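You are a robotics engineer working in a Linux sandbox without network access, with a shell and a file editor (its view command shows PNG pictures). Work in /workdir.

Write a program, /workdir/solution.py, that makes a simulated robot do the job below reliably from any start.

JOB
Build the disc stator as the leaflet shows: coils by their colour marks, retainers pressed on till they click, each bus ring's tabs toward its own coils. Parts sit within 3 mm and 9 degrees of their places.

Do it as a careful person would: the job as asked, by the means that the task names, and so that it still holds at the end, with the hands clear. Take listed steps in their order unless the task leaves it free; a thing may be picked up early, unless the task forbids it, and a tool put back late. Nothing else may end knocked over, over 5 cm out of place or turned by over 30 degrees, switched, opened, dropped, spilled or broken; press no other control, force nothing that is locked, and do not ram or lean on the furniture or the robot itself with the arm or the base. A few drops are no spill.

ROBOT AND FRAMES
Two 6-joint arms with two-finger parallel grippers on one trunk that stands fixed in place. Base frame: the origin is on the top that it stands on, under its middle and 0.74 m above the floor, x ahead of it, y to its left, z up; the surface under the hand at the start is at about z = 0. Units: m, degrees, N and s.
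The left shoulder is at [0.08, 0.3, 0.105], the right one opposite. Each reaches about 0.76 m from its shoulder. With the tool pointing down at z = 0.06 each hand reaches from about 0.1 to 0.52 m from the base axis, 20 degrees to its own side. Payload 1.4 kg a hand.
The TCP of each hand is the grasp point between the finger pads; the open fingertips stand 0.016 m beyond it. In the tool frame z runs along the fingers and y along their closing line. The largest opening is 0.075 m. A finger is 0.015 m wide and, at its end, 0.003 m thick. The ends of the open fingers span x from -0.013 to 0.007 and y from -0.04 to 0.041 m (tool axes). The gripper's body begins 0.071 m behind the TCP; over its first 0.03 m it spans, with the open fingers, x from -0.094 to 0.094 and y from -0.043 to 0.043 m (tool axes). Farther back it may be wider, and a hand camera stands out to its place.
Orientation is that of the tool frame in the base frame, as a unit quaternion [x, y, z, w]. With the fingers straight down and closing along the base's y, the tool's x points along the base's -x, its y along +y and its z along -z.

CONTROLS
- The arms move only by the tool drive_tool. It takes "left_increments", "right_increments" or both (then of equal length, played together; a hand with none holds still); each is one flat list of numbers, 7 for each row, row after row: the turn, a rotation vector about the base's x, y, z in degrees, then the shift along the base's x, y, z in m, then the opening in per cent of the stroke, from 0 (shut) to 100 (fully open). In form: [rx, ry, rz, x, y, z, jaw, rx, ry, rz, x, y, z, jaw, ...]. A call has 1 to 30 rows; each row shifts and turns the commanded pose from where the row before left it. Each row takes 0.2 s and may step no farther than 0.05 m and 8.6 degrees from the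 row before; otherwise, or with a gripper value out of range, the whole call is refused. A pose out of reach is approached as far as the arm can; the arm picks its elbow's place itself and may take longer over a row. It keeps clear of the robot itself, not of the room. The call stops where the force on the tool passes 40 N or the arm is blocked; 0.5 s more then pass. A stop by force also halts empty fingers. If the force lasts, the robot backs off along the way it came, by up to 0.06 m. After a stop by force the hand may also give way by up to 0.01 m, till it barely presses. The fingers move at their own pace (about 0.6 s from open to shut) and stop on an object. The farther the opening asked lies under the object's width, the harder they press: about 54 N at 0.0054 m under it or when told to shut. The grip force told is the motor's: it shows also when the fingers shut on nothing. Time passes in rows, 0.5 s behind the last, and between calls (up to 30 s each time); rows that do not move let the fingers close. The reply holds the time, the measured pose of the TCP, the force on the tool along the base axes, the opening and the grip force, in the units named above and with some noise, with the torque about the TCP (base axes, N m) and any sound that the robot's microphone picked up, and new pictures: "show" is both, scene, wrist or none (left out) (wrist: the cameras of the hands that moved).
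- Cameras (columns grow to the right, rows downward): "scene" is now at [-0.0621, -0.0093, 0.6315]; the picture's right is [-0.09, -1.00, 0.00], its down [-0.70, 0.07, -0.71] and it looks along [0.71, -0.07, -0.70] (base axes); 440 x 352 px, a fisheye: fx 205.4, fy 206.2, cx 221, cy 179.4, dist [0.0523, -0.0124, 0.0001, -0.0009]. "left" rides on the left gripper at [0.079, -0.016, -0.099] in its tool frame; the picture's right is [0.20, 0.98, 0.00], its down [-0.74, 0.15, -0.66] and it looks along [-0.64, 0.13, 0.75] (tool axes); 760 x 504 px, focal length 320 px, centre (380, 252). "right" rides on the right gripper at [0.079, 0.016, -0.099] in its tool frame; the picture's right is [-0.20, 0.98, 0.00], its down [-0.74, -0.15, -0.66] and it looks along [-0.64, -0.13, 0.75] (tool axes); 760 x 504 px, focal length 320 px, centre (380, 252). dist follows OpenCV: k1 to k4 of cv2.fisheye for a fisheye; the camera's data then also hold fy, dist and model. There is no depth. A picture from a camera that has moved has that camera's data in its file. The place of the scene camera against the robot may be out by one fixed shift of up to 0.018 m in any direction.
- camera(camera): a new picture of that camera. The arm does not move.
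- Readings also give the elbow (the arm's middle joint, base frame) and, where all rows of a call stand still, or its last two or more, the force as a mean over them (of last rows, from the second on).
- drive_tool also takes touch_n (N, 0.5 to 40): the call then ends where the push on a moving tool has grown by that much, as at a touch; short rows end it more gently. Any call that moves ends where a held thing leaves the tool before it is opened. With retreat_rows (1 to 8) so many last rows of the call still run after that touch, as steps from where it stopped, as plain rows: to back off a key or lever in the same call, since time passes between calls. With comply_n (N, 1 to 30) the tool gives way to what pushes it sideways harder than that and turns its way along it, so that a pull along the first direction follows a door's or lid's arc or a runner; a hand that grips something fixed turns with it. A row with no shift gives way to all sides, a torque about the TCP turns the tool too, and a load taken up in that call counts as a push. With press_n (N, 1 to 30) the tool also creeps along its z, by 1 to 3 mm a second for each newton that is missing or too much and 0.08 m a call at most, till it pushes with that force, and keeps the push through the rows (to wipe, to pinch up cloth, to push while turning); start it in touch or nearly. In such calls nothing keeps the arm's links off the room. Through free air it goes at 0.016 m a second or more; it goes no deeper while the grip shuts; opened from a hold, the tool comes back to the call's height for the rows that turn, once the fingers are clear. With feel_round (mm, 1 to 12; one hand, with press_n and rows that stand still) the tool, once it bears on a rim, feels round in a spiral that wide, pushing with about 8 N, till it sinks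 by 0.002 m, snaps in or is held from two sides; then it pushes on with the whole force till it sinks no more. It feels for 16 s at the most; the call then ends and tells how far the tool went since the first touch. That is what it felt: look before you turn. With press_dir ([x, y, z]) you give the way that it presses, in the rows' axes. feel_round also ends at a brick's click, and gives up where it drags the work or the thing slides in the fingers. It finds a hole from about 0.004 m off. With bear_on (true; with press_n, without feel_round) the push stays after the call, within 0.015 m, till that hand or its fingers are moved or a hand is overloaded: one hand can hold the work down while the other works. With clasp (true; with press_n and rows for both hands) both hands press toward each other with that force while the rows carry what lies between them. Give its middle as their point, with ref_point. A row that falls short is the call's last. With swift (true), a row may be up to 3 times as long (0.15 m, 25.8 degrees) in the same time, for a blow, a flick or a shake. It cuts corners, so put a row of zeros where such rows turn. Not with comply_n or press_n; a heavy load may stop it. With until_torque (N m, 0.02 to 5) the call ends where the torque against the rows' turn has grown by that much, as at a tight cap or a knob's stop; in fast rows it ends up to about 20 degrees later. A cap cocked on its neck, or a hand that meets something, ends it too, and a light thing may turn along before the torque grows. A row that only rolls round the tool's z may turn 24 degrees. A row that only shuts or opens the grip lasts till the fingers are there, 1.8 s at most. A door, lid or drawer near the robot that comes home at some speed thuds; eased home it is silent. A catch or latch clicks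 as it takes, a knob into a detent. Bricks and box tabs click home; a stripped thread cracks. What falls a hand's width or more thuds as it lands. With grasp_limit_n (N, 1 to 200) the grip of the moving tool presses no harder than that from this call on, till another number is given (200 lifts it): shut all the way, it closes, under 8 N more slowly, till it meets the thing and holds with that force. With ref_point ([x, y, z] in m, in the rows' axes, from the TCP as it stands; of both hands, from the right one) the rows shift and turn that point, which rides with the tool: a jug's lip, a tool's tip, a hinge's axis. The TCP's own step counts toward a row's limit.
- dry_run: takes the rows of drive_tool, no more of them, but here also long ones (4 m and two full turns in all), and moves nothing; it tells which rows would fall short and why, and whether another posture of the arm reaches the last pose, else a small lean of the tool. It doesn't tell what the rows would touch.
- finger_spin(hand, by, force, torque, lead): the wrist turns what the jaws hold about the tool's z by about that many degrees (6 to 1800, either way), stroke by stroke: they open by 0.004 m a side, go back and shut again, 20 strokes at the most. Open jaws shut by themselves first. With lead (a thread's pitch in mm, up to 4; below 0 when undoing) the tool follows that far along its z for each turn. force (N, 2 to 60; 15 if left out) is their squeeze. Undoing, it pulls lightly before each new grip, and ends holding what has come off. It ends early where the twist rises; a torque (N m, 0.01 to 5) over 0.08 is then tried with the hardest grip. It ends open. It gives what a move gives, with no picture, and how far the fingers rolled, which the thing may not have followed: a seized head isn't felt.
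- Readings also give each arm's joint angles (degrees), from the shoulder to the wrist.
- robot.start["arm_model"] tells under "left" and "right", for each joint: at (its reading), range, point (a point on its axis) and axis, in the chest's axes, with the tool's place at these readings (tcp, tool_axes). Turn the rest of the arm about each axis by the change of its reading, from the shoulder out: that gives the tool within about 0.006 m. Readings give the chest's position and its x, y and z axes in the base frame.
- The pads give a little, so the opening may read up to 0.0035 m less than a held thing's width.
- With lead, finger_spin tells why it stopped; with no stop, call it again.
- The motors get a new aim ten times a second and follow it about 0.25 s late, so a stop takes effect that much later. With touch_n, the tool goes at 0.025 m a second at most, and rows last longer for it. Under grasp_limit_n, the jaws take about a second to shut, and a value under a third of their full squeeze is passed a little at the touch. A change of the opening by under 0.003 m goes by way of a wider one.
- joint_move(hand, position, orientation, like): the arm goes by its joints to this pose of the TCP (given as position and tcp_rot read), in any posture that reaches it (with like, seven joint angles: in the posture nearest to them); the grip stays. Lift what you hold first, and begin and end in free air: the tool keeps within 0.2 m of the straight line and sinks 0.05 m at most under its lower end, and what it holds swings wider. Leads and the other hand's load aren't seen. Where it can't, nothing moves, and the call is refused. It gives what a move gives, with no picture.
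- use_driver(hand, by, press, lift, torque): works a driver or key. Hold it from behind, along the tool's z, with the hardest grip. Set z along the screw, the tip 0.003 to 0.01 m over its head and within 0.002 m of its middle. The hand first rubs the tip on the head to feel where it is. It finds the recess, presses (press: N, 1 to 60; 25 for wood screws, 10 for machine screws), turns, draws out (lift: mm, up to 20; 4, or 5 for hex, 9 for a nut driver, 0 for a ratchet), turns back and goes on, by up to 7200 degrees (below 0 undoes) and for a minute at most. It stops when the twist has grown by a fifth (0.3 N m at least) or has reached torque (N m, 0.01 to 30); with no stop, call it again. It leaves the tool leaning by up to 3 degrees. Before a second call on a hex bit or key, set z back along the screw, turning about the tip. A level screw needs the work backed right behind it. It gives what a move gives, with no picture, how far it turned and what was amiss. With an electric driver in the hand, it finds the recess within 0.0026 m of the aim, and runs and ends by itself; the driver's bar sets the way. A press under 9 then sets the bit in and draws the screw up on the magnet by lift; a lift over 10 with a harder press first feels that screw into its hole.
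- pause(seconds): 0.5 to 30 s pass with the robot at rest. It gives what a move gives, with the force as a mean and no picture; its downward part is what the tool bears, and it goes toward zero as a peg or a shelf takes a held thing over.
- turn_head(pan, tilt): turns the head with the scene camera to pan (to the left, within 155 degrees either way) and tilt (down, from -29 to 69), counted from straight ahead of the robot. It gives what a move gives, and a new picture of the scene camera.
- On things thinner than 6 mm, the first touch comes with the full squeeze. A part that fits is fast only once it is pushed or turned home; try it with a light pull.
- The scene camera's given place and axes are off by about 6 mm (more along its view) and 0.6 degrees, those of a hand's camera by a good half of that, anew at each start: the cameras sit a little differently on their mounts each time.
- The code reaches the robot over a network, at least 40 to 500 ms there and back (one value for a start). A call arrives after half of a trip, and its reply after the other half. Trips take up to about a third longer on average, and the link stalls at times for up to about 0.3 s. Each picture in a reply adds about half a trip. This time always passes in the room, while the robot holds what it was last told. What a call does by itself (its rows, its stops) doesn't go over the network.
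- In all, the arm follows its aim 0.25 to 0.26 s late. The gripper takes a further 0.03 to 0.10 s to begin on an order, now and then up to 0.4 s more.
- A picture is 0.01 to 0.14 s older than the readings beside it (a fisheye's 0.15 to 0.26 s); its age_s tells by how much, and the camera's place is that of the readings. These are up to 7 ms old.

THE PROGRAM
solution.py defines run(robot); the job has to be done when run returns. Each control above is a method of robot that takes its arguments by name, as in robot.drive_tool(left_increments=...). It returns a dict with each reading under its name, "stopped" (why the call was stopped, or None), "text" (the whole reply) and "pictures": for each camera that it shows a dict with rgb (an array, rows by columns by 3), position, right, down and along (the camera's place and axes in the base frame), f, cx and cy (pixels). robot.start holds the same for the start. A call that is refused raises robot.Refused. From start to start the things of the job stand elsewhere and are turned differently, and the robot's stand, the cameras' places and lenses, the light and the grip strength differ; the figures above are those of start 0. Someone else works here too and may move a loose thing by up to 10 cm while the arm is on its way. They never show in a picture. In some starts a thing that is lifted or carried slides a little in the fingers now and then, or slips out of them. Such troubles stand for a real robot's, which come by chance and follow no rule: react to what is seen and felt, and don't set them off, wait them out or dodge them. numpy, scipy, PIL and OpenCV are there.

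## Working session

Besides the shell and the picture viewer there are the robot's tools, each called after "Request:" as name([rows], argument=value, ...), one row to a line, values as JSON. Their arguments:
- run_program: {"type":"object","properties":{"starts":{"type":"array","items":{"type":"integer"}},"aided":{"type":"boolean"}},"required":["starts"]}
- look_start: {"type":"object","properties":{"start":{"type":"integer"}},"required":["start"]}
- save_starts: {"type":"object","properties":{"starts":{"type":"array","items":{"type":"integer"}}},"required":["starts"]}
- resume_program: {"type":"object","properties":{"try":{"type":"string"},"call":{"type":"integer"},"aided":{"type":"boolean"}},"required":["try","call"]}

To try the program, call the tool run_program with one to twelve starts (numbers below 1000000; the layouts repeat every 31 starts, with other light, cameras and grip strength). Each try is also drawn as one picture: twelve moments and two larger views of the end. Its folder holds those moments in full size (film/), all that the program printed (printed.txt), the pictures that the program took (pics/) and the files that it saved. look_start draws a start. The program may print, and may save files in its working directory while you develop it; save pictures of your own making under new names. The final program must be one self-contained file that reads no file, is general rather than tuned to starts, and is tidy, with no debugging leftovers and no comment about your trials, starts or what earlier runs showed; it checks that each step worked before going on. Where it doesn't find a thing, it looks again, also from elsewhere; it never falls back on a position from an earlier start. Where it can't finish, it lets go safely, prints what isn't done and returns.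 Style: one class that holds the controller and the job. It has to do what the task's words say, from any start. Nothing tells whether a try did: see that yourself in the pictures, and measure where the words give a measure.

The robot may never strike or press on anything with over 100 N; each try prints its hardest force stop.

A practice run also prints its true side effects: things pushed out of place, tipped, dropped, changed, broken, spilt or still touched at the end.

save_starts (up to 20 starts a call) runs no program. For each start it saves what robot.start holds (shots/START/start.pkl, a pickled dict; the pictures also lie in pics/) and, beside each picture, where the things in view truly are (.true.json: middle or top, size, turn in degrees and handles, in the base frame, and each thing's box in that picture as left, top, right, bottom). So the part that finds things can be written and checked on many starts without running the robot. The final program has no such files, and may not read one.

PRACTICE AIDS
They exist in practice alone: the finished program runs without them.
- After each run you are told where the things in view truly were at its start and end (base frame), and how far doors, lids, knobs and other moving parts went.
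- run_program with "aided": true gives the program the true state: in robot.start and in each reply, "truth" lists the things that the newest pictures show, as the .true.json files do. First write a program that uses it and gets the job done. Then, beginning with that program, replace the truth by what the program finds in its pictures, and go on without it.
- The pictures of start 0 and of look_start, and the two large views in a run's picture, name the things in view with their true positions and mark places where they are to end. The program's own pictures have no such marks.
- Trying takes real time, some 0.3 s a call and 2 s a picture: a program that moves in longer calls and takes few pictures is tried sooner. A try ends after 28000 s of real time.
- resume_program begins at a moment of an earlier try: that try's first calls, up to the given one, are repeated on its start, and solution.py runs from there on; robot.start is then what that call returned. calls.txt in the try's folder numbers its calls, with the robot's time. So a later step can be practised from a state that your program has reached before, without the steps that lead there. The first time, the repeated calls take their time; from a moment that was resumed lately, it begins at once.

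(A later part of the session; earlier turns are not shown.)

```bash
cd /workdir; grep -n "Fitted a red bus" runs/032_start117/dbg.txt; awk '/Fitted a red bus/{p=1} p' runs/032_start117/dbg.txt | grep -v " held \[.*w 0" | cut -c1-260 | head -75; echo; grep -B12 -A14 "not made out" runs/032_start112/dbg.txt | cut -c1-250
```

```text
282:Fitted a red bus ring.
Fitted a red bus ring.
#423 t=652.8 choose right yellow bus ring [ 352.8 -378.2    3.7  161.5    1.2] pitch -15 w 0.044 cost 11.6 cpu 0.3
  #425 refind [ 348.2 -375.2    0.8  160.9    1.4] tool [ 351.5 -381.4   57.4  134.3  164.8] cpu 0.1
  #428 refind [ 349.4 -374.3    1.1  162.     1.3] tool [ 347.8 -375.9   16.4  133.8  164.9] cpu 0.1
  #430 refind [ 349.4 -373.2    0.6  162.1    1.5] tool [ 351.1 -374.2   16.8  134.3  164.5] cpu 0.1
#433 insert right seat [ 0.  0. 49. 60.  0.] held [ -1.    0.5  16.  -26.9 165.4]
     #435 yoke [320.1 131.2  -1.7  90.5   0.6] 0.85 668/1.00 116 ERR [-2.11 -0.33 37.66 -0.83  0.3  -0.02]  cpu 0.1
     #437 yoke [320.1 131.   -1.7  90.5   0.6] 0.83 658/1.00 116 ERR [-2.09 -0.99 38.14 -0.95  0.25 -0.07]  cpu 0.1
     #439 yoke [320.1 131.   -1.7  90.5   0.6] 0.83 658/1.00 116 ERR [-2.03 -1.02 38.19 -1.01  0.18 -0.08]  cpu 0.1
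     #441 yoke [320.2 131.   -1.7  90.5   0.6] 0.85 667/1.00 116 ERR [-1.99 -1.06 38.18 -1.06  0.12 -0.1 ]  cpu 0.1
     #443 yoke [320.2 130.9  -1.7  90.5   0.6] 0.84 664/1.00 116 ERR [-1.94 -1.11 38.18 -1.08  0.15 -0.1 ]  cpu 0.1
     #445 yoke [320.2 130.9  -1.6  90.5   0.6] 0.84 659/0.99 115 ERR [-1.85 -1.15 38.16 -1.1   0.18 -0.09]  cpu 0.1
     #447 yoke [320.2 130.9  -1.6  90.5   0.6] 0.85 667/1.00 118 ERR [-1.8  -1.16 38.17 -1.13  0.15 -0.11]  cpu 0.1
     #449 yoke [320.2 130.9  -1.6  90.5   0.5] 0.85 668/1.00 118 ERR [-1.79 -1.23 38.1  -1.1   0.12 -0.1 ]  cpu 0.1
     #451 yoke [320.3 130.9  -1.6  90.5   0.6] 0.85 669/1.00 118 ERR [-1.72 -1.21 38.05 -1.13  0.13 -0.11]  cpu 0.1
     #453 yoke [320.3 130.8  -1.5  90.5   0.6] 0.85 669/1.00 118 ERR [-1.7  -1.22 37.98 -1.13  0.1  -0.12]  cpu 0.1
     #455 yoke [320.4 130.8  -1.6  90.5   0.6] 0.85 670/1.00 118 ERR [-1.63 -1.23 37.92 -1.09  0.1  -0.13]  cpu 0.1
     #457 yoke [320.4 130.8  -1.5  90.4   0.6] 0.85 673/1.00 118 ERR [-1.62 -1.28 37.87 -1.06  0.09 -0.13]  cpu 0.1
Planning afresh for a yellow bus ring: it does not line up with its seat.
#458 insert right seat [ 0.  0. 49. 60.  0.] held [ -0.9   0.5  15.8 -26.8 166. ]
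     #460 yoke [320.  131.   -1.6  90.5   0.6] 0.86 658/1.00 118 ERR [ 2.66  1.73 36.91 -0.5  -0.1  -0.32]  cpu 0.1
     #462 yoke [320.  131.   -1.6  90.5   0.6] 0.86 661/1.00 118 ERR [ 2.71  1.69 36.9  -0.5  -0.1  -0.33]  cpu 0.1
     #464 yoke [320.1 130.9  -1.6  90.5   0.6] 0.86 660/1.00 118 ERR [ 2.78  1.65 36.89 -0.53 -0.07 -0.26]  cpu 0.1
     #466 yoke [320.1 131.   -1.6  90.5   0.6] 0.86 659/1.00 120 ERR [ 2.79  1.6  36.85 -0.52 -0.1  -0.3 ]  cpu 0.1
     #468 yoke [320.1 130.9  -1.6  90.5   0.6] 0.86 658/1.00 118 ERR [ 2.77  1.6  36.84 -0.57 -0.16 -0.3 ]  cpu 0.1
     #470 yoke [320.1 130.8  -1.6  90.5   0.6] 0.86 656/1.00 118 ERR [ 2.87  1.58 36.78 -0.58 -0.1  -0.28]  cpu 0.1
     #472 yoke [320.1 130.8  -1.6  90.4   0.6] 0.86 656/1.00 120 ERR [ 2.95  1.55 36.77 -0.56 -0.11 -0.28]  cpu 0.1
     #474 yoke [320.2 130.8  -1.5  90.4   0.6] 0.86 656/1.00 120 ERR [ 2.97  1.51 36.75 -0.53 -0.15 -0.28]  cpu 0.1
     #476 yoke [320.2 130.8  -1.6  90.4   0.6] 0.86 656/1.00 120 ERR [ 2.99  1.51 36.72 -0.52 -0.18 -0.28]  cpu 0.1
     #478 yoke [320.2 130.8  -1.5  90.4   0.6] 0.87 660/1.00 120 ERR [ 3.07  1.51 36.66 -0.51 -0.15 -0.28]  cpu 0.1
     #480 yoke [320.2 130.8  -1.6  90.4   0.6] 0.86 656/1.00 120 ERR [ 3.1   1.49 36.6  -0.5  -0.15 -0.25]  cpu 0.1
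     #482 yoke [320.3 130.8  -1.6  90.4   0.6] 0.86 657/1.00 120 ERR [ 3.15  1.51 36.57 -0.5  -0.14 -0.27]  cpu 0.1
Planning afresh for a yellow bus ring: it does not line up with its seat.
#483 set down
  spot [ 170.    10.     4.  -172.8    0. ] -> [ 170.    10.     4.  -172.8    0. ] pitch -14 cost 3.0 cpu 1.2
     #487 yoke [320.8 131.9  -3.6  90.7   0.4] 0.84 570/1.00 110 ERR [ 71.04 182.81  27.29   0.28   0.5   36.1 ]  cpu 0.1
  #489 {'touch_n': 4} F [-0.8, -0.7, -0.8] z 0.0263 w 0.0425 stopped in row 11 (right hand): TOUCH
#496 t=745.9 choose left yellow bus ring [ 169.2   10.2    4.2 -172.3    0.7] pitch -0 w 0.044 cost 3.0 cpu 0.2
  #499 refind [ 171.7    9.     7.4 -172.6    1.1] tool [172.3  12.6  58.5   8.1 179.7] cpu 0.1
  #502 refind [ 172.     9.7    7.8 -173.2    1. ] tool [173.4   9.9  22.5   7.2 179.2] cpu 0.1
#505 insert left seat [   0.    0.   49. -120.    0.] held [  -1.2   -0.1   13.8 -179.4  179.7]
     #507 yoke [323.9 131.9  -0.   90.5   0.1] 0.87 676/1.00 108 ERR [-3.4  -3.03 37.52  0.37 -0.02  0.06]  cpu 0.1
     #509 yoke [323.2 131.    0.2  90.4   0.2] 0.84 655/1.00 91 ERR [-0.07  1.67 24.14  0.34  0.01  0.7 ]  cpu 0.1
     #511 yoke [322.7 130.4   0.2  90.3   0.2] 0.85 668/1.00 90 ERR [ 0.57  1.39 24.64  0.21  0.15  0.08]  cpu 0.1
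     #513 yoke [322.6 130.    0.5  90.2   0.2] 0.86 669/1.00 92 ERR [-0.23  1.   25.37  0.23  0.12  0.  ]  cpu 0.1
     #515 yoke [323.5 131.    0.6  90.4   0.2] 0.84 660/1.00 92 ERR [ 0.39 -1.01 25.18 -0.26 -0.07 -0.1 ]  cpu 0.1
     #517 yoke [323.2 131.    0.3  90.4   0.1] 0.86 671/1.00 94 ERR [-0.28 -0.92 25.44 -0.29  0.01 -0.03]  cpu 0.1
  #518 {'touch_n': 6} F [-1.1, 0.4, 0.2] z 0.0621 w 0.0423 stopped in row 12 (left hand): TOUCH
     #519 yoke [322.4 130.8   0.2  90.3   0.1] 0.84 677/1.00 123 ERR [-0.41 -0.53  1.14 -0.23  0.03 -0.07]  cpu 0.1
  #522 CHECK 1.58 0.90 110 [0.53 0.53 1.58 0.15 0.03 0.36] 
Fitted a yellow bus ring.
#527 t=793.3 choose left blue bus ring [ 182.8 -207.     9.8   56.     1.2] pitch 25 w 0.044 cost 7.0 cpu 0.4
  #529 refind [ 181.9 -207.8   12.    57.     1.5] tool [ 184.6 -203.7   54.5   56.1  156.9] cpu 0.1
  #532 refind [ 183.5 -206.6   11.    57.1    1.3] tool [ 182.9 -205.5   31.4   56.9  154.1] cpu 0.1
  #534 refind [ 183.4 -206.4   11.2   56.7    1.2] tool [ 183.4 -202.3   25.5   57.3  154.6] cpu 0.1
#537 insert left seat [  0.   0.  57. 120.   0.] held [  2.7   0.   14.1   0.5 155.6]
     #539 yoke [324.3 130.6   0.4  90.6   0.4] 0.81 627/1.00 51 ERR [ 1.44 -0.2  23.23  0.02 -0.7  -0.83]  cpu 0.1
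     #541 yoke [322.9 129.4   0.4  90.3   0.4] 0.79 595/1.00 47 ERR [-1.29 -1.12 19.24 -0.15  0.14  0.41]  cpu 0.1
     #543 yoke [323.3 129.8   0.2  90.4   0.4] 0.78 575/1.00 51 ERR [-0.53  0.91 17.06 -0.01  0.15  0.41]  cpu 0.1
     #545 yoke [323.6 130.6   0.4  90.6   0.3] 0.77 572/1.00 51 ERR [ 0.2  -0.89 15.71 -0.26  0.02 -0.09]  cpu 0.1
     #547 yoke [323.5 130.2   0.5  90.5   0.4] 0.78 584/1.00 49 ERR [ 0.14 -0.79 17.73  0.19  0.22 -0.16]  cpu 0.1
  #548 {'touch_n': 6} F [-2.2, 1.6, 0.1] z 0.0726 w 0.0425 stopped in row 10 (left hand): TOUCH
     #549 yoke [323.5 130.5   0.3  90.6   0.4] 0.76 567/1.00 80 ERR [-0.39 -0.    0.36  0.41  0.34 -0.25]  cpu 0.1
  #552 CHECK 0.50 0.80 103 [-0.06 -0.    0.5   0.05  0.07 -0.18] 
Fitted a blue bus ring.
The stator is built.
cpu 47 real 899

#494 insert right seat [  0.   0.  41. 180.   0.] held [  2.   -0.1  15.1  -0.1 168.2]
  #495 {} F [-0.4, -1.7, -1.8] z 0.1042 w 0.0422 stops so far: 1
  #496 held [ 0.01 -0.04 -0.07 -0.11  0.13  0.36] 0.89 118 w 0.0422 
     #496 yoke [314.6  83.2   0.3  89.2   0.2] 0.82 541/0.99 66 ERR [ 0.16  4.07 45.08 -0.13  0.26 -0.14]  cpu 0.1
  #497 {'touch_n': 12} F [0.5, 1.7, 0.0] z 0.0894 w 0.0422 stops so far: 1
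  #498 held [-0.04 -0.05 -0.04 -0.12 -0.01 -0.25] 0.88 116 w 0.0422 
     #498 yoke [313.9  83.8   1.4  89.3   0.2] 0.81 526/1.00 71 ERR [ 0.45 -0.74 29.92 -0.46 -0.37  0.16]  cpu 0.1
  #499 {'touch_n': 12} F [0.3, 0.2, -0.5] z 0.0932 w 0.0422 stops so far: 1
  #500 held [ 0.02  0.01  0.05 -0.11 -0.04 -0.03] 0.91 120 w 0.0422 
     #500 yoke [314.1  83.6   1.2  89.2   0.2] 0.82 531/0.99 69 ERR [ 0.07 -0.8  33.87 -0.23  0.02 -0.03]  cpu 0.1
  #501 {'touch_n': 6} F [-2.0, -3.0, -1.1] z 0.0597 w 0.0422 stops so far: 1 | stopped in row 15 (right hand): TOUCH
  #502 held [0. 0. 0. 0. 0. 0.] 0.55 72 w 0.0422 NOT SEEN
Planning afresh for a red bus ring: it is not made out in the fingers.
#502 insert right seat [  0.   0.  41. 180.   0.] held [  2.   -0.1  15.1  -0.1 168.3]
  #503 {} F [0.0, -0.2, 1.4] z 0.1023 w 0.0422 stops so far: 1
  #504 held [ 0.02  0.02 -0.04  0.09  0.03  0.33] 0.87 116 w 0.0422 
     #504 yoke [314.   83.5   0.3  89.4   0.2] 0.84 551/0.99 72 ERR [-0.68 -0.64 43.37  0.39  0.24  0.29]  cpu 0.1
  #505 {'touch_n': 12} F [0.8, 1.3, -0.2] z 0.0887 w 0.0422 stops so far: 1
  #506 held [ 0.05 -0.03  0.03  0.12  0.01 -0.29] 0.89 118 w 0.0422 
     #506 yoke [314.6  83.4   1.   89.2   0.2] 0.81 529/1.00 70 ERR [-0.44 -0.7  29.42 -0.23 -0.58 -0.03]  cpu 0.1
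  #507 {'touch_n': 12} F [0.3, 1.1, -0.4] z 0.0924 w 0.0422 stops so far: 1
  #508 held [ 0.01 -0.01  0.06 -0.07 -0.1  -0.01] 0.90 119 w 0.0422 
     #508 yoke [315.5  82.7   1.1  89.1   0.2] 0.83 534/1.00 71 ERR [ 0.27 -1.15 33.16 -0.12 -0.42 -0.03]  cpu 0.1
  #509 {'touch_n': 12} F [1.8, 2.6, 0.5] z 0.0927 w 0.0422 stops so far: 1
  #510 held [-0.02 -0.02  0.02 -0.01 -0.02 -0.15] 0.89 118 w 0.0422 
     #510 yoke [315.3  83.    1.2  89.1   0.2] 0.81 526/1.00 70 ERR [ 0.21  0.09 33.56  0.03  0.12 -0.35]  cpu 0.1
  #511 {'touch_n': 6} F [-2.2, -1.7, -1.8] z 0.0598 w 0.0422 stops so far: 1 | stopped in row 15 (right hand): TOUCH
```

Request:
run_program(starts=[124,125,126,127,128,129,130,131,132,133,134,135], aided=true)

```text
start 124: the program ran to its end; ended at 722 s after 534 calls; force stops 0; side effects: none; picture: runs/033_start124/film.png
truly, at the start (base frame, m): red coil middle [0.279, 0.255, 0.016], turned -112.0 degrees; blue coil middle [0.295, 0.453, 0.016], turned -147.0 degrees; blue coil middle [0.404, 0.217, 0.016], turned -14.0 degrees; red coil middle [0.487, 0.355, 0.016], turned -97.0 degrees; yellow coil middle [0.399, 0.371, 0.016], turned -2.0 degrees; red bus ring middle [0.536, -0.26, 0.004], turned 101.0 degrees; yellow bus ring middle [0.337, -0.374, 0.004], turned 71.0 degrees; blue bus ring middle [0.193, -0.174, 0.004], turned -128.0 degrees; coil retainer middle [0.187, 0.02, 0.006], turned 146.0 degrees; coil retainer middle [0.394, -0.1, 0.006], turned -157.0 degrees; coil retainer middle [0.26, -0.099, 0.006], turned 152.0 degrees; coil retainer middle [0.383, -0.152, 0.006], turned -175.0 degrees; coil retainer middle [0.491, -0.116, 0.006], turned -172.0 degrees; coil retainer middle [0.312, -0.204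, 0.006], turned -123.0 degrees; stator yoke middle [0.32, 0.08, 0.034], turned -90.0 degrees; leaflet middle [0.648, 0.08, 0.133], turned -86.0 degrees
truly, at the end (base frame, m): red coil middle [0.32, 0.029, 0.026], turned -90.0 degrees; yellow coil middle [0.364, 0.054, 0.026], turned -30.0 degrees; blue coil middle [0.364, 0.105, 0.026], turned 30.0 degrees; blue coil middle [0.277, 0.054, 0.026], turned -150.0 degrees; red coil middle [0.321, 0.131, 0.026], turned 90.0 degrees; yellow coil middle [0.277, 0.106, 0.026], turned 150.0 degrees; red bus ring middle [0.32, 0.08, 0.041], turned -90.0 degrees; yellow bus ring middle [0.32, 0.08, 0.049], turned -30.0 degrees; blue bus ring middle [0.32, 0.08, 0.057], turned 30.0 degrees; coil retainer middle [0.32, 0.131, 0.04], turned 149.0 degrees; coil retainer middle [0.364, 0.055, 0.04], turned 103.0 degrees; coil retainer middle [0.276, 0.106, 0.04], turned 85.0 degrees; coil retainer middle [0.32, 0.029, 0.04], turned -112.0 degrees; coil retainer middle [0.364, 0.106, 0.04], turned 114.0 degrees; coil retainer middle [0.276, 0.055, 0.04], turned 166.0 degrees; stator yoke middle [0.32, 0.08, 0.034], turned -90.0 degrees
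#92 Planning afresh for a red coil: it is no longer as it lay.
#200 Planning afresh for a yellow coil: the fingers do not get around it.
#534 The stator is built.
#534 cpu 56 real 874

start 125: the program ran to its end; ended at 653 s after 502 calls; force stops 0; side effects: none; picture: runs/033_start125/film.png
truly, at the start (base frame, m): red coil middle [0.224, 0.243, 0.016], turned 8.0 degrees; yellow coil middle [0.302, 0.325, 0.016], turned 178.0 degrees; blue coil middle [0.373, 0.343, 0.016], turned 87.0 degrees; blue coil middle [0.403, 0.248, 0.016], turned -39.0 degrees; red coil middle [0.558, 0.39, 0.016], turned -25.0 degrees; yellow coil middle [0.414, 0.439, 0.016], turned -110.0 degrees; red bus ring middle [0.429, -0.221, 0.004], turned 72.0 degrees; yellow bus ring middle [0.295, -0.336, 0.004], turned 30.0 degrees; blue bus ring middle [0.221, -0.226, 0.004], turned -7.0 degrees; coil retainer middle [0.196, -0.064, 0.006], turned -165.0 degrees; coil retainer middle [0.255, -0.094, 0.006], turned -76.0 degrees; coil retainer middle [0.366, -0.053, 0.006], turned 152.0 degrees; coil retainer middle [0.437, -0.066, 0.006], turned 166.0 degrees; coil retainer middle [0.33, -0.124, 0.006], turned 126.0 degrees; coil retainer middle [0.487, -0.064, 0.006], turned -92.0 degrees; stator yoke middle [0.32, 0.08, 0.034], turned -90.0 degrees
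truly, at the end (base frame, m): red coil middle [0.32, 0.131, 0.026], turned 90.0 degrees; yellow coil middle [0.276, 0.106, 0.026], turned 150.0 degrees; blue coil middle [0.364, 0.105, 0.026], turned 30.0 degrees; blue coil middle [0.276, 0.054, 0.026], turned -150.0 degrees; red coil middle [0.321, 0.029, 0.026], turned -90.0 degrees; yellow coil middle [0.364, 0.055, 0.026], turned -30.0 degrees; red bus ring middle [0.32, 0.08, 0.041], turned 90.0 degrees; blue bus ring middle [0.32, 0.08, 0.057], turned 30.0 degrees; coil retainer middle [0.32, 0.131, 0.04], turned -176.0 degrees; coil retainer middle [0.276, 0.055, 0.04], turned 106.0 degrees; coil retainer middle [0.276, 0.106, 0.04], turned -95.0 degrees; coil retainer middle [0.364, 0.106, 0.04], turned -126.0 degrees; coil retainer middle [0.364, 0.055, 0.04], turned 173.0 degrees; coil retainer middle [0.32, 0.029, 0.04], turned -50.0 degrees; stator yoke middle [0.32, 0.08, 0.034], turned -90.0 degrees
#155 Planning afresh for a yellow coil: it slipped out of the fingers.
#372 Planning afresh for a retainer: the hand cannot bring it onto that seat as it is held.
#502 The stator is built.
#502 cpu 49 real 818

start 126: the program ran to its end; ended at 754 s after 544 calls; force stops 0; side effects: none; picture: runs/033_start126/film.png
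truly, at the start (base frame, m): red coil middle [0.209, 0.225, 0.016], turned 170.0 degrees; blue coil middle [0.209, 0.486, 0.016], turned -139.0 degrees; blue coil middle [0.446, 0.257, 0.016], turned -175.0 degrees; red coil middle [0.37, 0.395, 0.016], turned 55.0 degrees; yellow coil middle [0.42, 0.476, 0.016], turned 112.0 degrees; red bus ring middle [0.368, -0.269, 0.004], turned 150.0 degrees; yellow bus ring middle [0.286, -0.351, 0.004], turned 84.0 degrees; blue bus ring middle [0.13, -0.204, 0.004], turned 60.0 degrees; coil retainer middle [0.199, -0.105, 0.006], turned -12.0 degrees; coil retainer middle [0.19, -0.02, 0.006], turned 30.0 degrees; coil retainer middle [0.313, -0.062, 0.006], turned 171.0 degrees; coil retainer middle [0.224, -0.232, 0.006], turned -108.0 degrees; coil retainer middle [0.32, -0.119, 0.006], turned -33.0 degrees; coil retainer middle [0.375, -0.187, 0.006], turned 155.0 degrees; stator yoke middle [0.32, 0.08, 0.034], turned -90.0 degrees; leaflet middle [0.634, 0.094, 0.133], turned -83.0 degrees
truly, at the end (base frame, m): red coil middle [0.32, 0.131, 0.026], turned 90.0 degrees; yellow coil middle [0.364, 0.055, 0.026], turned -30.0 degrees; blue coil middle [0.276, 0.054, 0.026], turned -150.0 degrees; blue coil middle [0.364, 0.105, 0.026], turned 30.0 degrees; red coil middle [0.32, 0.029, 0.026], turned -92.0 degrees; yellow coil middle [0.277, 0.106, 0.026], turned 150.0 degrees; red bus ring middle [0.32, 0.08, 0.041], turned -90.0 degrees; yellow bus ring middle [0.32, 0.08, 0.049], turned -30.0 degrees; blue bus ring middle [0.32, 0.08, 0.057], turned -150.0 degrees; coil retainer middle [0.32, 0.029, 0.04], turned -11.0 degrees; coil retainer middle [0.32, 0.131, 0.04], turned 30.0 degrees; coil retainer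 middle [0.364, 0.105, 0.04], turned 150.0 degrees; coil retainer middle [0.276, 0.054, 0.04], turned -110.0 degrees; coil retainer middle [0.276, 0.105, 0.04], turned -5.0 degrees; coil retainer middle [0.364, 0.054, 0.04], turned 37.0 degrees; stator yoke middle [0.32, 0.08, 0.034], turned -90.0 degrees
#510 Planning afresh for a blue bus ring: the hand cannot bring it onto that seat as it is held.
#544 The stator is built.
#544 cpu 51 real 908

start 127: the program ran to its end; ended at 728 s after 502 calls; force stops 0; side effects: none; picture: runs/033_start127/film.png
truly, at the start (base frame, m): red coil middle [0.313, 0.279, 0.016], turned 73.0 degrees; yellow coil middle [0.324, 0.415, 0.016], turned -52.0 degrees; blue coil middle [0.469, 0.191, 0.016], turned 92.0 degrees; red coil middle [0.446, 0.397, 0.016], turned 50.0 degrees; yellow coil middle [0.507, 0.471, 0.016], turned -116.0 degrees; red bus ring middle [0.394, -0.226, 0.004], turned -136.0 degrees; yellow bus ring middle [0.263, -0.39, 0.004], turned -26.0 degrees; blue bus ring middle [0.175, -0.23, 0.004], turned 97.0 degrees; coil retainer middle [0.18, -0.025, 0.006], turned 5.0 degrees; coil retainer middle [0.208, -0.14, 0.006], turned 127.0 degrees; coil retainer middle [0.249, -0.013, 0.006], turned -167.0 degrees; coil retainer middle [0.34, -0.07, 0.006], turned -123.0 degrees; coil retainer middle [0.396, -0.048, 0.006], turned 176.0 degrees; coil retainer middle [0.367, -0.152, 0.006], turned 95.0 degrees; stator yoke middle [0.32, 0.13, 0.034], turned -90.0 degrees; leaflet middle [0.645, 0.195, 0.133], turned -89.0 degrees
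truly, at the end (base frame, m): red coil middle [0.321, 0.181, 0.026], turned 91.0 degrees; yellow coil middle [0.276, 0.155, 0.026], turned 150.0 degrees; blue coil middle [0.276, 0.105, 0.026], turned -150.0 degrees; blue coil middle [0.364, 0.155, 0.026], turned 30.0 degrees; red coil middle [0.32, 0.079, 0.026], turned -90.0 degrees; yellow coil middle [0.364, 0.105, 0.026], turned -30.0 degrees; red bus ring middle [0.32, 0.13, 0.041], turned -90.0 degrees; yellow bus ring middle [0.32, 0.13, 0.049], turned -29.0 degrees; blue bus ring middle [0.32, 0.13, 0.057], turned -150.0 degrees; coil retainer middle [0.32, 0.181, 0.04], turned -168.0 degrees; coil retainer middle [0.276, 0.104, 0.04], turned -21.0 degrees; coil retainer middle [0.276, 0.155, 0.04], turned -110.0 degrees; coil retainer middle [0.32, 0.079, 0.04], turned -68.0 degrees; coil retainer middle [0.364, 0.104, 0.04], turned 81.0 degrees; coil retainer middle [0.364, 0.155, 0.04], turned 68.0 degrees; stator yoke middle [0.32, 0.13, 0.034], turned -90.0 degrees
#502 The stator is built.
#502 cpu 48 real 860

start 128: the program ran to its end; ended at 713 s after 546 calls; force stops 0; side effects: none; picture: runs/033_start128/film.png
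truly, at the start (base frame, m): red coil middle [0.312, 0.271, 0.016], turned -98.0 degrees; yellow coil middle [0.326, 0.358, 0.016], turned 45.0 degrees; blue coil middle [0.183, 0.565, 0.016], turned -128.0 degrees; blue coil middle [0.465, 0.27, 0.016], turned 9.0 degrees; red coil middle [0.445, 0.437, 0.016], turned -65.0 degrees; yellow coil middle [0.526, 0.404, 0.016], turned -103.0 degrees; red bus ring middle [0.356, -0.221, 0.004], turned 133.0 degrees; yellow bus ring middle [0.34, -0.345, 0.004], turned -22.0 degrees; blue bus ring middle [0.24, -0.258, 0.004], turned 145.0 degrees; coil retainer middle [0.151, 0.086, 0.006], turned -115.0 degrees; coil retainer middle [0.168, -0.072, 0.006], turned 144.0 degrees; coil retainer middle [0.402, -0.126, 0.006], turned -139.0 degrees; coil retainer middle [0.349, -0.144, 0.006], turned -175.0 degrees; coil retainer middle [0.469, 0.027, 0.006], turned -106.0 degrees; coil retainer middle [0.491, -0.172, 0.006], turned -170.0 degrees; stator yoke middle [0.32, 0.08, 0.034], turned -90.0 degrees
truly, at the end (base frame, m): red coil middle [0.321, 0.029, 0.026], turned -90.0 degrees; yellow coil middle [0.364, 0.055, 0.026], turned -30.0 degrees; blue coil middle [0.277, 0.054, 0.026], turned -150.0 degrees; blue coil middle [0.365, 0.106, 0.026], turned 31.0 degrees; red coil middle [0.32, 0.132, 0.026], turned 90.0 degrees; yellow coil middle [0.276, 0.105, 0.026], turned 150.0 degrees; blue bus ring middle [0.32, 0.08, 0.057], turned -150.0 degrees; coil retainer middle [0.32, 0.131, 0.04], turned -117.0 degrees; coil retainer middle [0.276, 0.106, 0.04], turned 143.0 degrees; coil retainer middle [0.32, 0.029, 0.04], turned -154.0 degrees; coil retainer middle [0.276, 0.055, 0.04], turned -89.0 degrees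; coil retainer middle [0.364, 0.055, 0.04], turned -31.0 degrees; coil retainer middle [0.364, 0.106, 0.04], turned -45.0 degrees; stator yoke middle [0.32, 0.08, 0.034], turned -90.0 degrees
#90 Planning afresh for a red coil: it is no longer as it lay.
#308 Planning afresh for a retainer: there is no room for the fingers.
#379 Planning afresh for a retainer: the hand cannot bring it onto that seat as it is held.
#546 The stator is built.
#546 cpu 50 real 888

start 129: the program ran to its end; ended at 754 s after 539 calls; force stops 0; side effects: none; picture: runs/033_start129/film.png
truly, at the start (base frame, m): red coil middle [0.287, 0.267, 0.016], turned 101.0 degrees; yellow coil middle [0.165, 0.292, 0.016], turned -55.0 degrees; blue coil middle [0.4, 0.26, 0.016], turned 68.0 degrees; red coil middle [0.483, 0.348, 0.016], turned -85.0 degrees; yellow coil middle [0.42, 0.479, 0.016], turned 3.0 degrees; red bus ring middle [0.418, -0.234, 0.004], turned -8.0 degrees; yellow bus ring middle [0.374, -0.352, 0.004], turned 46.0 degrees; blue bus ring middle [0.197, -0.261, 0.004], turned -12.0 degrees; coil retainer middle [0.222, -0.133, 0.006], turned -179.0 degrees; coil retainer middle [0.164, -0.069, 0.006], turned -150.0 degrees; coil retainer middle [0.372, -0.077, 0.006], turned -155.0 degrees; coil retainer middle [0.327, -0.225, 0.006], turned -116.0 degrees; coil retainer middle [0.446, 0.044, 0.006], turned -85.0 degrees; coil retainer middle [0.502, -0.108, 0.006], turned -122.0 degrees; stator yoke middle [0.32, 0.08, 0.034], turned -90.0 degrees; leaflet middle [0.642, 0.182, 0.133], turned -94.0 degrees
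truly, at the end (base frame, m): red coil middle [0.321, 0.131, 0.026], turned 90.0 degrees; yellow coil middle [0.365, 0.054, 0.026], turned -30.0 degrees; blue coil middle [0.277, 0.054, 0.026], turned -150.0 degrees; blue coil middle [0.364, 0.105, 0.026], turned 30.0 degrees; red coil middle [0.321, 0.029, 0.026], turned -90.0 degrees; yellow coil middle [0.276, 0.105, 0.026], turned 150.0 degrees; red bus ring middle [0.32, 0.08, 0.041], turned 90.0 degrees; blue bus ring middle [0.32, 0.08, 0.057], turned 30.0 degrees; coil retainer middle [0.276, 0.105, 0.04], turned 123.0 degrees; coil retainer middle [0.32, 0.131, 0.04], turned -161.0 degrees; coil retainer middle [0.32, 0.029, 0.04], turned -154.0 degrees; coil retainer middle [0.276, 0.054, 0.04], turned -130.0 degrees; coil retainer middle [0.364, 0.054, 0.04], turned -175.0 degrees; stator yoke middle [0.32, 0.08, 0.034], turned -90.0 degrees
#220 Planning afresh for a blue coil: the fingers do not get around it.
#539 The stator is built.
#539 cpu 42 real 877

start 130: the program ran to its end; ended at 815 s after 540 calls; force stops 0; side effects: none; picture: runs/033_start130/film.png
truly, at the start (base frame, m): red coil middle [0.289, 0.229, 0.016], turned -42.0 degrees; yellow coil middle [0.194, 0.348, 0.016], turned 104.0 degrees; blue coil middle [0.347, 0.316, 0.016], turned -142.0 degrees; red coil middle [0.529, 0.35, 0.016], turned 92.0 degrees; yellow coil middle [0.366, 0.42, 0.016], turned -141.0 degrees; red bus ring middle [0.319, -0.209, 0.004], turned -126.0 degrees; yellow bus ring middle [0.251, -0.352, 0.004], turned 6.0 degrees; blue bus ring middle [0.096, -0.084, 0.004], turned -155.0 degrees; coil retainer middle [0.134, 0.004, 0.006], turned -104.0 degrees; coil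 retainer middle [0.171, -0.101, 0.006], turned -173.0 degrees; coil retainer middle [0.244, -0.047, 0.006], turned -72.0 degrees; coil retainer middle [0.306, -0.135, 0.006], turned -62.0 degrees; coil retainer middle [0.398, 0.031, 0.006], turned -67.0 degrees; coil retainer middle [0.306, -0.058, 0.006], turned 57.0 degrees; stator yoke middle [0.27, 0.08, 0.034], turned -90.0 degrees; leaflet middle [0.592, 0.008, 0.133], turned -93.0 degrees
truly, at the end (base frame, m): red coil middle [0.271, 0.131, 0.026], turned 90.0 degrees; yellow coil middle [0.314, 0.054, 0.026], turned -30.0 degrees; blue coil middle [0.314, 0.105, 0.026], turned 30.0 degrees; blue coil middle [0.226, 0.054, 0.026], turned -150.0 degrees; red coil middle [0.27, 0.029, 0.026], turned -90.0 degrees; yellow coil middle [0.226, 0.106, 0.026], turned 150.0 degrees; red bus ring middle [0.27, 0.08, 0.041], turned -90.0 degrees; yellow bus ring middle [0.27, 0.08, 0.049], turned -30.0 degrees; blue bus ring middle [0.27, 0.08, 0.057], turned 30.0 degrees; coil retainer middle [0.27, 0.131, 0.04], turned -107.0 degrees; coil retainer middle [0.226, 0.106, 0.04], turned -173.0 degrees; coil retainer middle [0.27, 0.029, 0.04], turned -78.0 degrees; coil retainer middle [0.226, 0.055, 0.04], turned 30.0 degrees; coil retainer middle [0.314, 0.106, 0.04], turned 111.0 degrees; coil retainer middle [0.314, 0.055, 0.04], turned 72.0 degrees; stator yoke middle [0.27, 0.08, 0.034], turned -90.0 degrees
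#243 Planning afresh for a blue coil: it slipped out of the fingers.
#464 Planning afresh for a red bus ring: it slipped out of the fingers.
#540 The stator is built.
#540 cpu 53 real 962

start 131: the program ran to its end; ended at 864 s after 625 calls; force stops 0; side effects: none; picture: runs/033_start131/film.png
truly, at the start (base frame, m): red coil middle [0.362, 0.365, 0.016], turned 157.0 degrees; yellow coil middle [0.197, 0.341, 0.016], turned -24.0 degrees; blue coil middle [0.229, 0.555, 0.016], turned -32.0 degrees; blue coil middle [0.455, 0.373, 0.016], turned -41.0 degrees; yellow coil middle [0.312, 0.448, 0.016], turned -98.0 degrees; red bus ring middle [0.401, -0.163, 0.004], turned -64.0 degrees; yellow bus ring middle [0.457, -0.3, 0.004], turned -162.0 degrees; blue bus ring middle [0.111, -0.173, 0.004], turned -58.0 degrees; coil retainer middle [0.22, 0.033, 0.006], turned 116.0 degrees; coil retainer middle [0.166, -0.088, 0.006], turned -97.0 degrees; coil retainer middle [0.441, 0.061, 0.006], turned 175.0 degrees; coil retainer middle [0.296, -0.013, 0.006], turned 147.0 degrees; coil retainer middle [0.348, 0.034, 0.006], turned -169.0 degrees; coil retainer middle [0.387, -0.079, 0.006], turned -122.0 degrees; stator yoke middle [0.32, 0.18, 0.034], turned -90.0 degrees; leaflet middle [0.641, 0.168, 0.133], turned -90.0 degrees
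truly, at the end (base frame, m): red coil middle [0.32, 0.232, 0.026], turned 90.0 degrees; yellow coil middle [0.276, 0.205, 0.026], turned 150.0 degrees; blue coil middle [0.276, 0.154, 0.026], turned -150.0 degrees; blue coil middle [0.364, 0.205, 0.026], turned 30.0 degrees; red coil middle [0.32, 0.128, 0.026], turned -90.0 degrees; yellow coil middle [0.364, 0.155, 0.026], turned -30.0 degrees; red bus ring middle [0.32, 0.18, 0.041], turned 90.0 degrees; yellow bus ring middle [0.32, 0.18, 0.049], turned -30.0 degrees; blue bus ring middle [0.32, 0.18, 0.057], turned -150.0 degrees; coil retainer middle [0.32, 0.231, 0.04], turned -68.0 degrees; coil retainer middle [0.32, 0.129, 0.04], turned -97.0 degrees; coil retainer middle [0.364, 0.155, 0.04], turned -166.0 degrees; coil retainer middle [0.276, 0.155, 0.04], turned 85.0 degrees; coil retainer middle [0.276, 0.206, 0.04], turned -129.0 degrees; coil retainer middle [0.364, 0.206, 0.04], turned -166.0 degrees; stator yoke middle [0.32, 0.18, 0.034], turned -90.0 degrees
#127 Planning afresh for a yellow coil: it slipped out of the fingers.
#625 The stator is built.
#625 cpu 59 real 1015

start 132: the program ran to its end; ended at 741 s after 511 calls; force stops 0; side effects: none; picture: runs/033_start132/film.png
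truly, at the start (base frame, m): red coil middle [0.237, 0.219, 0.016], turned -15.0 degrees; yellow coil middle [0.304, 0.252, 0.016], turned -5.0 degrees; blue coil middle [0.215, 0.296, 0.016], turned 176.0 degrees; blue coil middle [0.42, 0.231, 0.016], turned 135.0 degrees; red coil middle [0.38, 0.371, 0.016], turned -167.0 degrees; yellow coil middle [0.48, 0.507, 0.016], turned -162.0 degrees; red bus ring middle [0.463, -0.217, 0.004], turned 112.0 degrees; yellow bus ring middle [0.371, -0.386, 0.004], turned 10.0 degrees; blue bus ring middle [0.25, -0.25, 0.004], turned 49.0 degrees; coil retainer middle [0.254, -0.088, 0.006], turned 159.0 degrees; coil retainer middle [0.222, -0.151, 0.006], turned -87.0 degrees; coil retainer middle [0.311, -0.052, 0.006], turned -61.0 degrees; coil retainer middle [0.309, -0.175, 0.006], turned -161.0 degrees; coil retainer middle [0.464, 0.087, 0.006], turned -96.0 degrees; coil retainer middle [0.444, -0.062, 0.006], turned -110.0 degrees; stator yoke middle [0.32, 0.08, 0.034], turned -90.0 degrees
truly, at the end (base frame, m): red coil middle [0.321, 0.03, 0.026], turned -90.0 degrees; yellow coil middle [0.276, 0.106, 0.026], turned 150.0 degrees; blue coil middle [0.365, 0.106, 0.026], turned 30.0 degrees; blue coil middle [0.277, 0.054, 0.026], turned -150.0 degrees; red coil middle [0.32, 0.131, 0.026], turned 90.0 degrees; yellow coil middle [0.364, 0.055, 0.026], turned -30.0 degrees; red bus ring middle [0.32, 0.08, 0.041], turned -90.0 degrees; blue bus ring middle [0.32, 0.08, 0.057], turned 30.0 degrees; coil retainer middle [0.276, 0.106, 0.04], turned 127.0 degrees; coil retainer middle [0.32, 0.029, 0.04], turned 155.0 degrees; coil retainer middle [0.32, 0.131, 0.04], turned -161.0 degrees; coil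 retainer middle [0.364, 0.055, 0.04], turned 94.0 degrees; coil retainer middle [0.276, 0.055, 0.04], turned -132.0 degrees; coil retainer middle [0.364, 0.106, 0.04], turned 176.0 degrees; stator yoke middle [0.32, 0.08, 0.034], turned -90.0 degrees
#74 Planning afresh for a red coil: it is no longer as it lay.
#429 Planning afresh for a red bus ring: the hand cannot bring it onto that seat as it is held.
#511 The stator is built.
#511 cpu 47 real 825

start 133: the program ran to its end; ended at 756 s after 507 calls; force stops 0; side effects: none; picture: runs/033_start133/film.png
truly, at the start (base frame, m): red coil middle [0.286, 0.25, 0.016], turned 31.0 degrees; yellow coil middle [0.185, 0.368, 0.016], turned -7.0 degrees; blue coil middle [0.317, 0.385, 0.016], turned 39.0 degrees; blue coil middle [0.418, 0.262, 0.016], turned 161.0 degrees; red coil middle [0.396, 0.349, 0.016], turned 45.0 degrees; yellow coil middle [0.388, 0.427, 0.016], turned -11.0 degrees; red bus ring middle [0.477, -0.233, 0.004], turned 154.0 degrees; yellow bus ring middle [0.175, -0.307, 0.004], turned -136.0 degrees; blue bus ring middle [0.278, -0.228, 0.004], turned -170.0 degrees; coil retainer middle [0.229, -0.053, 0.006], turned 141.0 degrees; coil retainer middle [0.117, -0.076, 0.006], turned -40.0 degrees; coil retainer middle [0.382, -0.099, 0.006], turned -178.0 degrees; coil retainer middle [0.324, -0.133, 0.006], turned 175.0 degrees; coil retainer middle [0.432, -0.069, 0.006], turned 81.0 degrees; coil retainer middle [0.428, -0.125, 0.006], turned -179.0 degrees; stator yoke middle [0.32, 0.08, 0.034], turned -90.0 degrees
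truly, at the end (base frame, m): red coil middle [0.321, 0.131, 0.026], turned 90.0 degrees; yellow coil middle [0.276, 0.105, 0.026], turned 150.0 degrees; blue coil middle [0.364, 0.105, 0.026], turned 30.0 degrees; blue coil middle [0.276, 0.054, 0.026], turned -150.0 degrees; red coil middle [0.321, 0.029, 0.026], turned -89.0 degrees; yellow coil middle [0.364, 0.055, 0.026], turned -30.0 degrees; red bus ring middle [0.32, 0.08, 0.041], turned -90.0 degrees; yellow bus ring middle [0.32, 0.08, 0.049], turned 150.0 degrees; blue bus ring middle [0.32, 0.08, 0.057], turned -150.0 degrees; coil retainer middle [0.276, 0.054, 0.04], turned -156.0 degrees; coil retainer middle [0.276, 0.105, 0.04], turned -110.0 degrees; coil retainer middle [0.32, 0.131, 0.04], turned 33.0 degrees; coil retainer middle [0.364, 0.054, 0.04], turned -166.0 degrees; coil retainer middle [0.364, 0.105, 0.04], turned 152.0 degrees; coil retainer middle [0.32, 0.029, 0.04], turned -104.0 degrees; stator yoke middle [0.32, 0.08, 0.034], turned -90.0 degrees
#345 Planning afresh for a retainer: there is no room for the fingers.
#507 The stator is built.
#507 cpu 47 real 874

start 134: the program ran to its end; ended at 821 s after 571 calls; force stops 0; side effects: none; picture: runs/033_start134/film.png
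truly, at the start (base frame, m): red coil middle [0.265, 0.265, 0.016], turned 37.0 degrees; yellow coil middle [0.319, 0.361, 0.016], turned -116.0 degrees; blue coil middle [0.429, 0.216, 0.016], turned -125.0 degrees; red coil middle [0.416, 0.328, 0.016], turned 174.0 degrees; yellow coil middle [0.386, 0.449, 0.016], turned 77.0 degrees; red bus ring middle [0.506, -0.272, 0.004], turned 48.0 degrees; yellow bus ring middle [0.345, -0.41, 0.004], turned -100.0 degrees; blue bus ring middle [0.285, -0.238, 0.004], turned -127.0 degrees; coil retainer middle [0.252, -0.058, 0.006], turned 65.0 degrees; coil retainer middle [0.186, -0.068, 0.006], turned -175.0 degrees; coil retainer middle [0.383, -0.052, 0.006], turned -11.0 degrees; coil retainer middle [0.237, -0.108, 0.006], turned 93.0 degrees; coil retainer middle [0.463, 0.072, 0.006], turned -18.0 degrees; coil retainer middle [0.377, -0.168, 0.006], turned -46.0 degrees; leaflet middle [0.607, 0.142, 0.133], turned -90.0 degrees; stator yoke middle [0.32, 0.08, 0.034], turned -90.0 degrees
truly, at the end (base frame, m): red coil middle [0.321, 0.131, 0.026], turned 90.0 degrees; yellow coil middle [0.276, 0.105, 0.026], turned 150.0 degrees; blue coil middle [0.364, 0.105, 0.026], turned 30.0 degrees; blue coil middle [0.277, 0.054, 0.026], turned -150.0 degrees; red coil middle [0.321, 0.029, 0.026], turned -90.0 degrees; yellow coil middle [0.365, 0.055, 0.026], turned -30.0 degrees; red bus ring middle [0.32, 0.08, 0.041], turned 90.0 degrees; blue bus ring middle [0.32, 0.08, 0.057], turned -150.0 degrees; coil retainer middle [0.276, 0.106, 0.04], turned 126.0 degrees; coil retainer middle [0.32, 0.131, 0.04], turned -176.0 degrees; coil retainer middle [0.364, 0.055, 0.04], turned -103.0 degrees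; coil retainer middle [0.276, 0.055, 0.04], turned -65.0 degrees; coil retainer middle [0.32, 0.029, 0.04], turned 13.0 degrees; coil retainer middle [0.364, 0.106, 0.04], turned -119.0 degrees; stator yoke middle [0.32, 0.08, 0.034], turned -90.0 degrees
#571 The stator is built.
#571 cpu 55 real 907

start 135: the program ran to its end; ended at 1685 s after 1416 calls; force stops 0; side effects: none; picture: runs/033_start135/film.png
truly, at the start (base frame, m): red coil middle [0.231, 0.291, 0.016], turned -23.0 degrees; yellow coil middle [0.297, 0.355, 0.016], turned 16.0 degrees; blue coil middle [0.173, 0.46, 0.016], turned 72.0 degrees; blue coil middle [0.349, 0.279, 0.016], turned -75.0 degrees; red coil middle [0.391, 0.35, 0.016], turned 93.0 degrees; yellow coil middle [0.486, 0.44, 0.016], turned -147.0 degrees; red bus ring middle [0.447, -0.301, 0.004], turned -175.0 degrees; yellow bus ring middle [0.228, -0.364, 0.004], turned -47.0 degrees; blue bus ring middle [0.114, -0.149, 0.004], turned 10.0 degrees; coil retainer middle [0.238, -0.018, 0.006], turned 177.0 degrees; coil retainer middle [0.228, -0.091, 0.006], turned 133.0 degrees; coil retainer middle [0.32, -0.074, 0.006], turned 62.0 degrees; coil retainer middle [0.425, -0.127, 0.006], turned 35.0 degrees; coil retainer middle [0.424, -0.064, 0.006], turned 167.0 degrees; coil retainer middle [0.478, -0.11, 0.006], turned -76.0 degrees; leaflet middle [0.601, 0.162, 0.133], turned -86.0 degrees
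truly, at the end (base frame, m): red coil middle [0.271, 0.181, 0.026], turned 90.0 degrees; yellow coil middle [0.227, 0.156, 0.026], turned 150.0 degrees; blue coil middle [0.315, 0.155, 0.026], turned 30.0 degrees; blue coil middle [0.226, 0.105, 0.026], turned -150.0 degrees; red coil middle [0.271, 0.079, 0.026], turned -90.0 degrees; yellow coil middle [0.314, 0.105, 0.026], turned -30.0 degrees; yellow bus ring middle [0.27, 0.13, 0.049], turned -30.0 degrees; blue bus ring middle [0.089, -0.199, 0.004], turned 8.0 degrees; coil retainer middle [0.27, 0.181, 0.04], turned 173.0 degrees; coil retainer middle [0.226, 0.156, 0.04], turned 75.0 degrees; coil retainer middle [0.226, 0.105, 0.04], turned 61.0 degrees; coil retainer middle [0.314, 0.104, 0.04], turned 171.0 degrees; coil retainer middle [0.27, 0.079, 0.04], turned 152.0 degrees; coil retainer middle [0.314, 0.155, 0.04], turned -1.0 degrees; stator yoke middle [0.27, 0.13, 0.034], turned -90.0 degrees
blue bus ring: the arm was held up on its way.
#664 Planning afresh for a blue bus ring: the fingers do not get around it.
#694 Planning afresh for a blue bus ring: the fingers do not get around it.
#726 Planning afresh for a blue bus ring: the fingers do not get around it.
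#745 Planning afresh for a blue bus ring: the arm was held up on its way.
#774 Planning afresh for a blue bus ring: the fingers do not get around it.
#791 Planning afresh for a blue bus ring: the arm was held up on its way.
#820 Planning afresh for a blue bus ring: the fingers do not get around it.
#849 Planning afresh for a blue bus ring: the fingers do not get around it.
#865 Planning afresh for a blue bus ring: the arm was held up on its way.
#893 Planning afresh for a blue bus ring: the fingers do not get around it.
#912 Planning afresh for a blue bus ring: the arm was held up on its way.
#942 Planning afresh for a blue bus ring: the fingers do not get around it.
#974 Planning afresh for a blue bus ring: the fingers do not get around it.
#993 Planning afresh for a blue bus ring: the arm was held up on its way.
#1023 Planning afresh for a blue bus ring: the fingers do not get around it.
#1052 Planning afresh for a blue bus ring: the fingers do not get around it.
#1068 Planning afresh for a blue bus ring: the arm was held up on its way.
#1096 Planning afresh for a blue bus ring: the fingers do not get around it.
#1115 Planning afresh for a blue bus ring: the arm was held up on its way.
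#1134 Planning afresh for a blue bus ring: it is no longer as it lay.
#1156 Planning afresh for a blue bus ring: the arm was held up on its way.
#1186 Planning afresh for a blue bus ring: the fingers do not get around it.
#1215 Planning afresh for a blue bus ring: the fingers do not get around it.
#1247 Planning afresh for a blue bus ring: the fingers do not get around it.
#1266 Planning afresh for a blue bus ring: the arm was held up on its way.
#1296 Planning afresh for a blue bus ring: the fingers do not get around it.
#1313 Planning afresh for a blue bus ring: the arm was held up on its way.
#1342 Planning afresh for a blue bus ring: the fingers do not get around it.
#1371 Planning afresh for a blue bus ring: the fingers do not get around it.
#1387 Planning afresh for a blue bus ring: the arm was held up on its way.
#1415 Planning afresh for a blue bus ring: the fingers do not get around it.
#1415 Stopped: a blue bus ring could not be fitted.
#1416 Not fitted: blue bus ring.
#1416 cpu 118 real 1767
```

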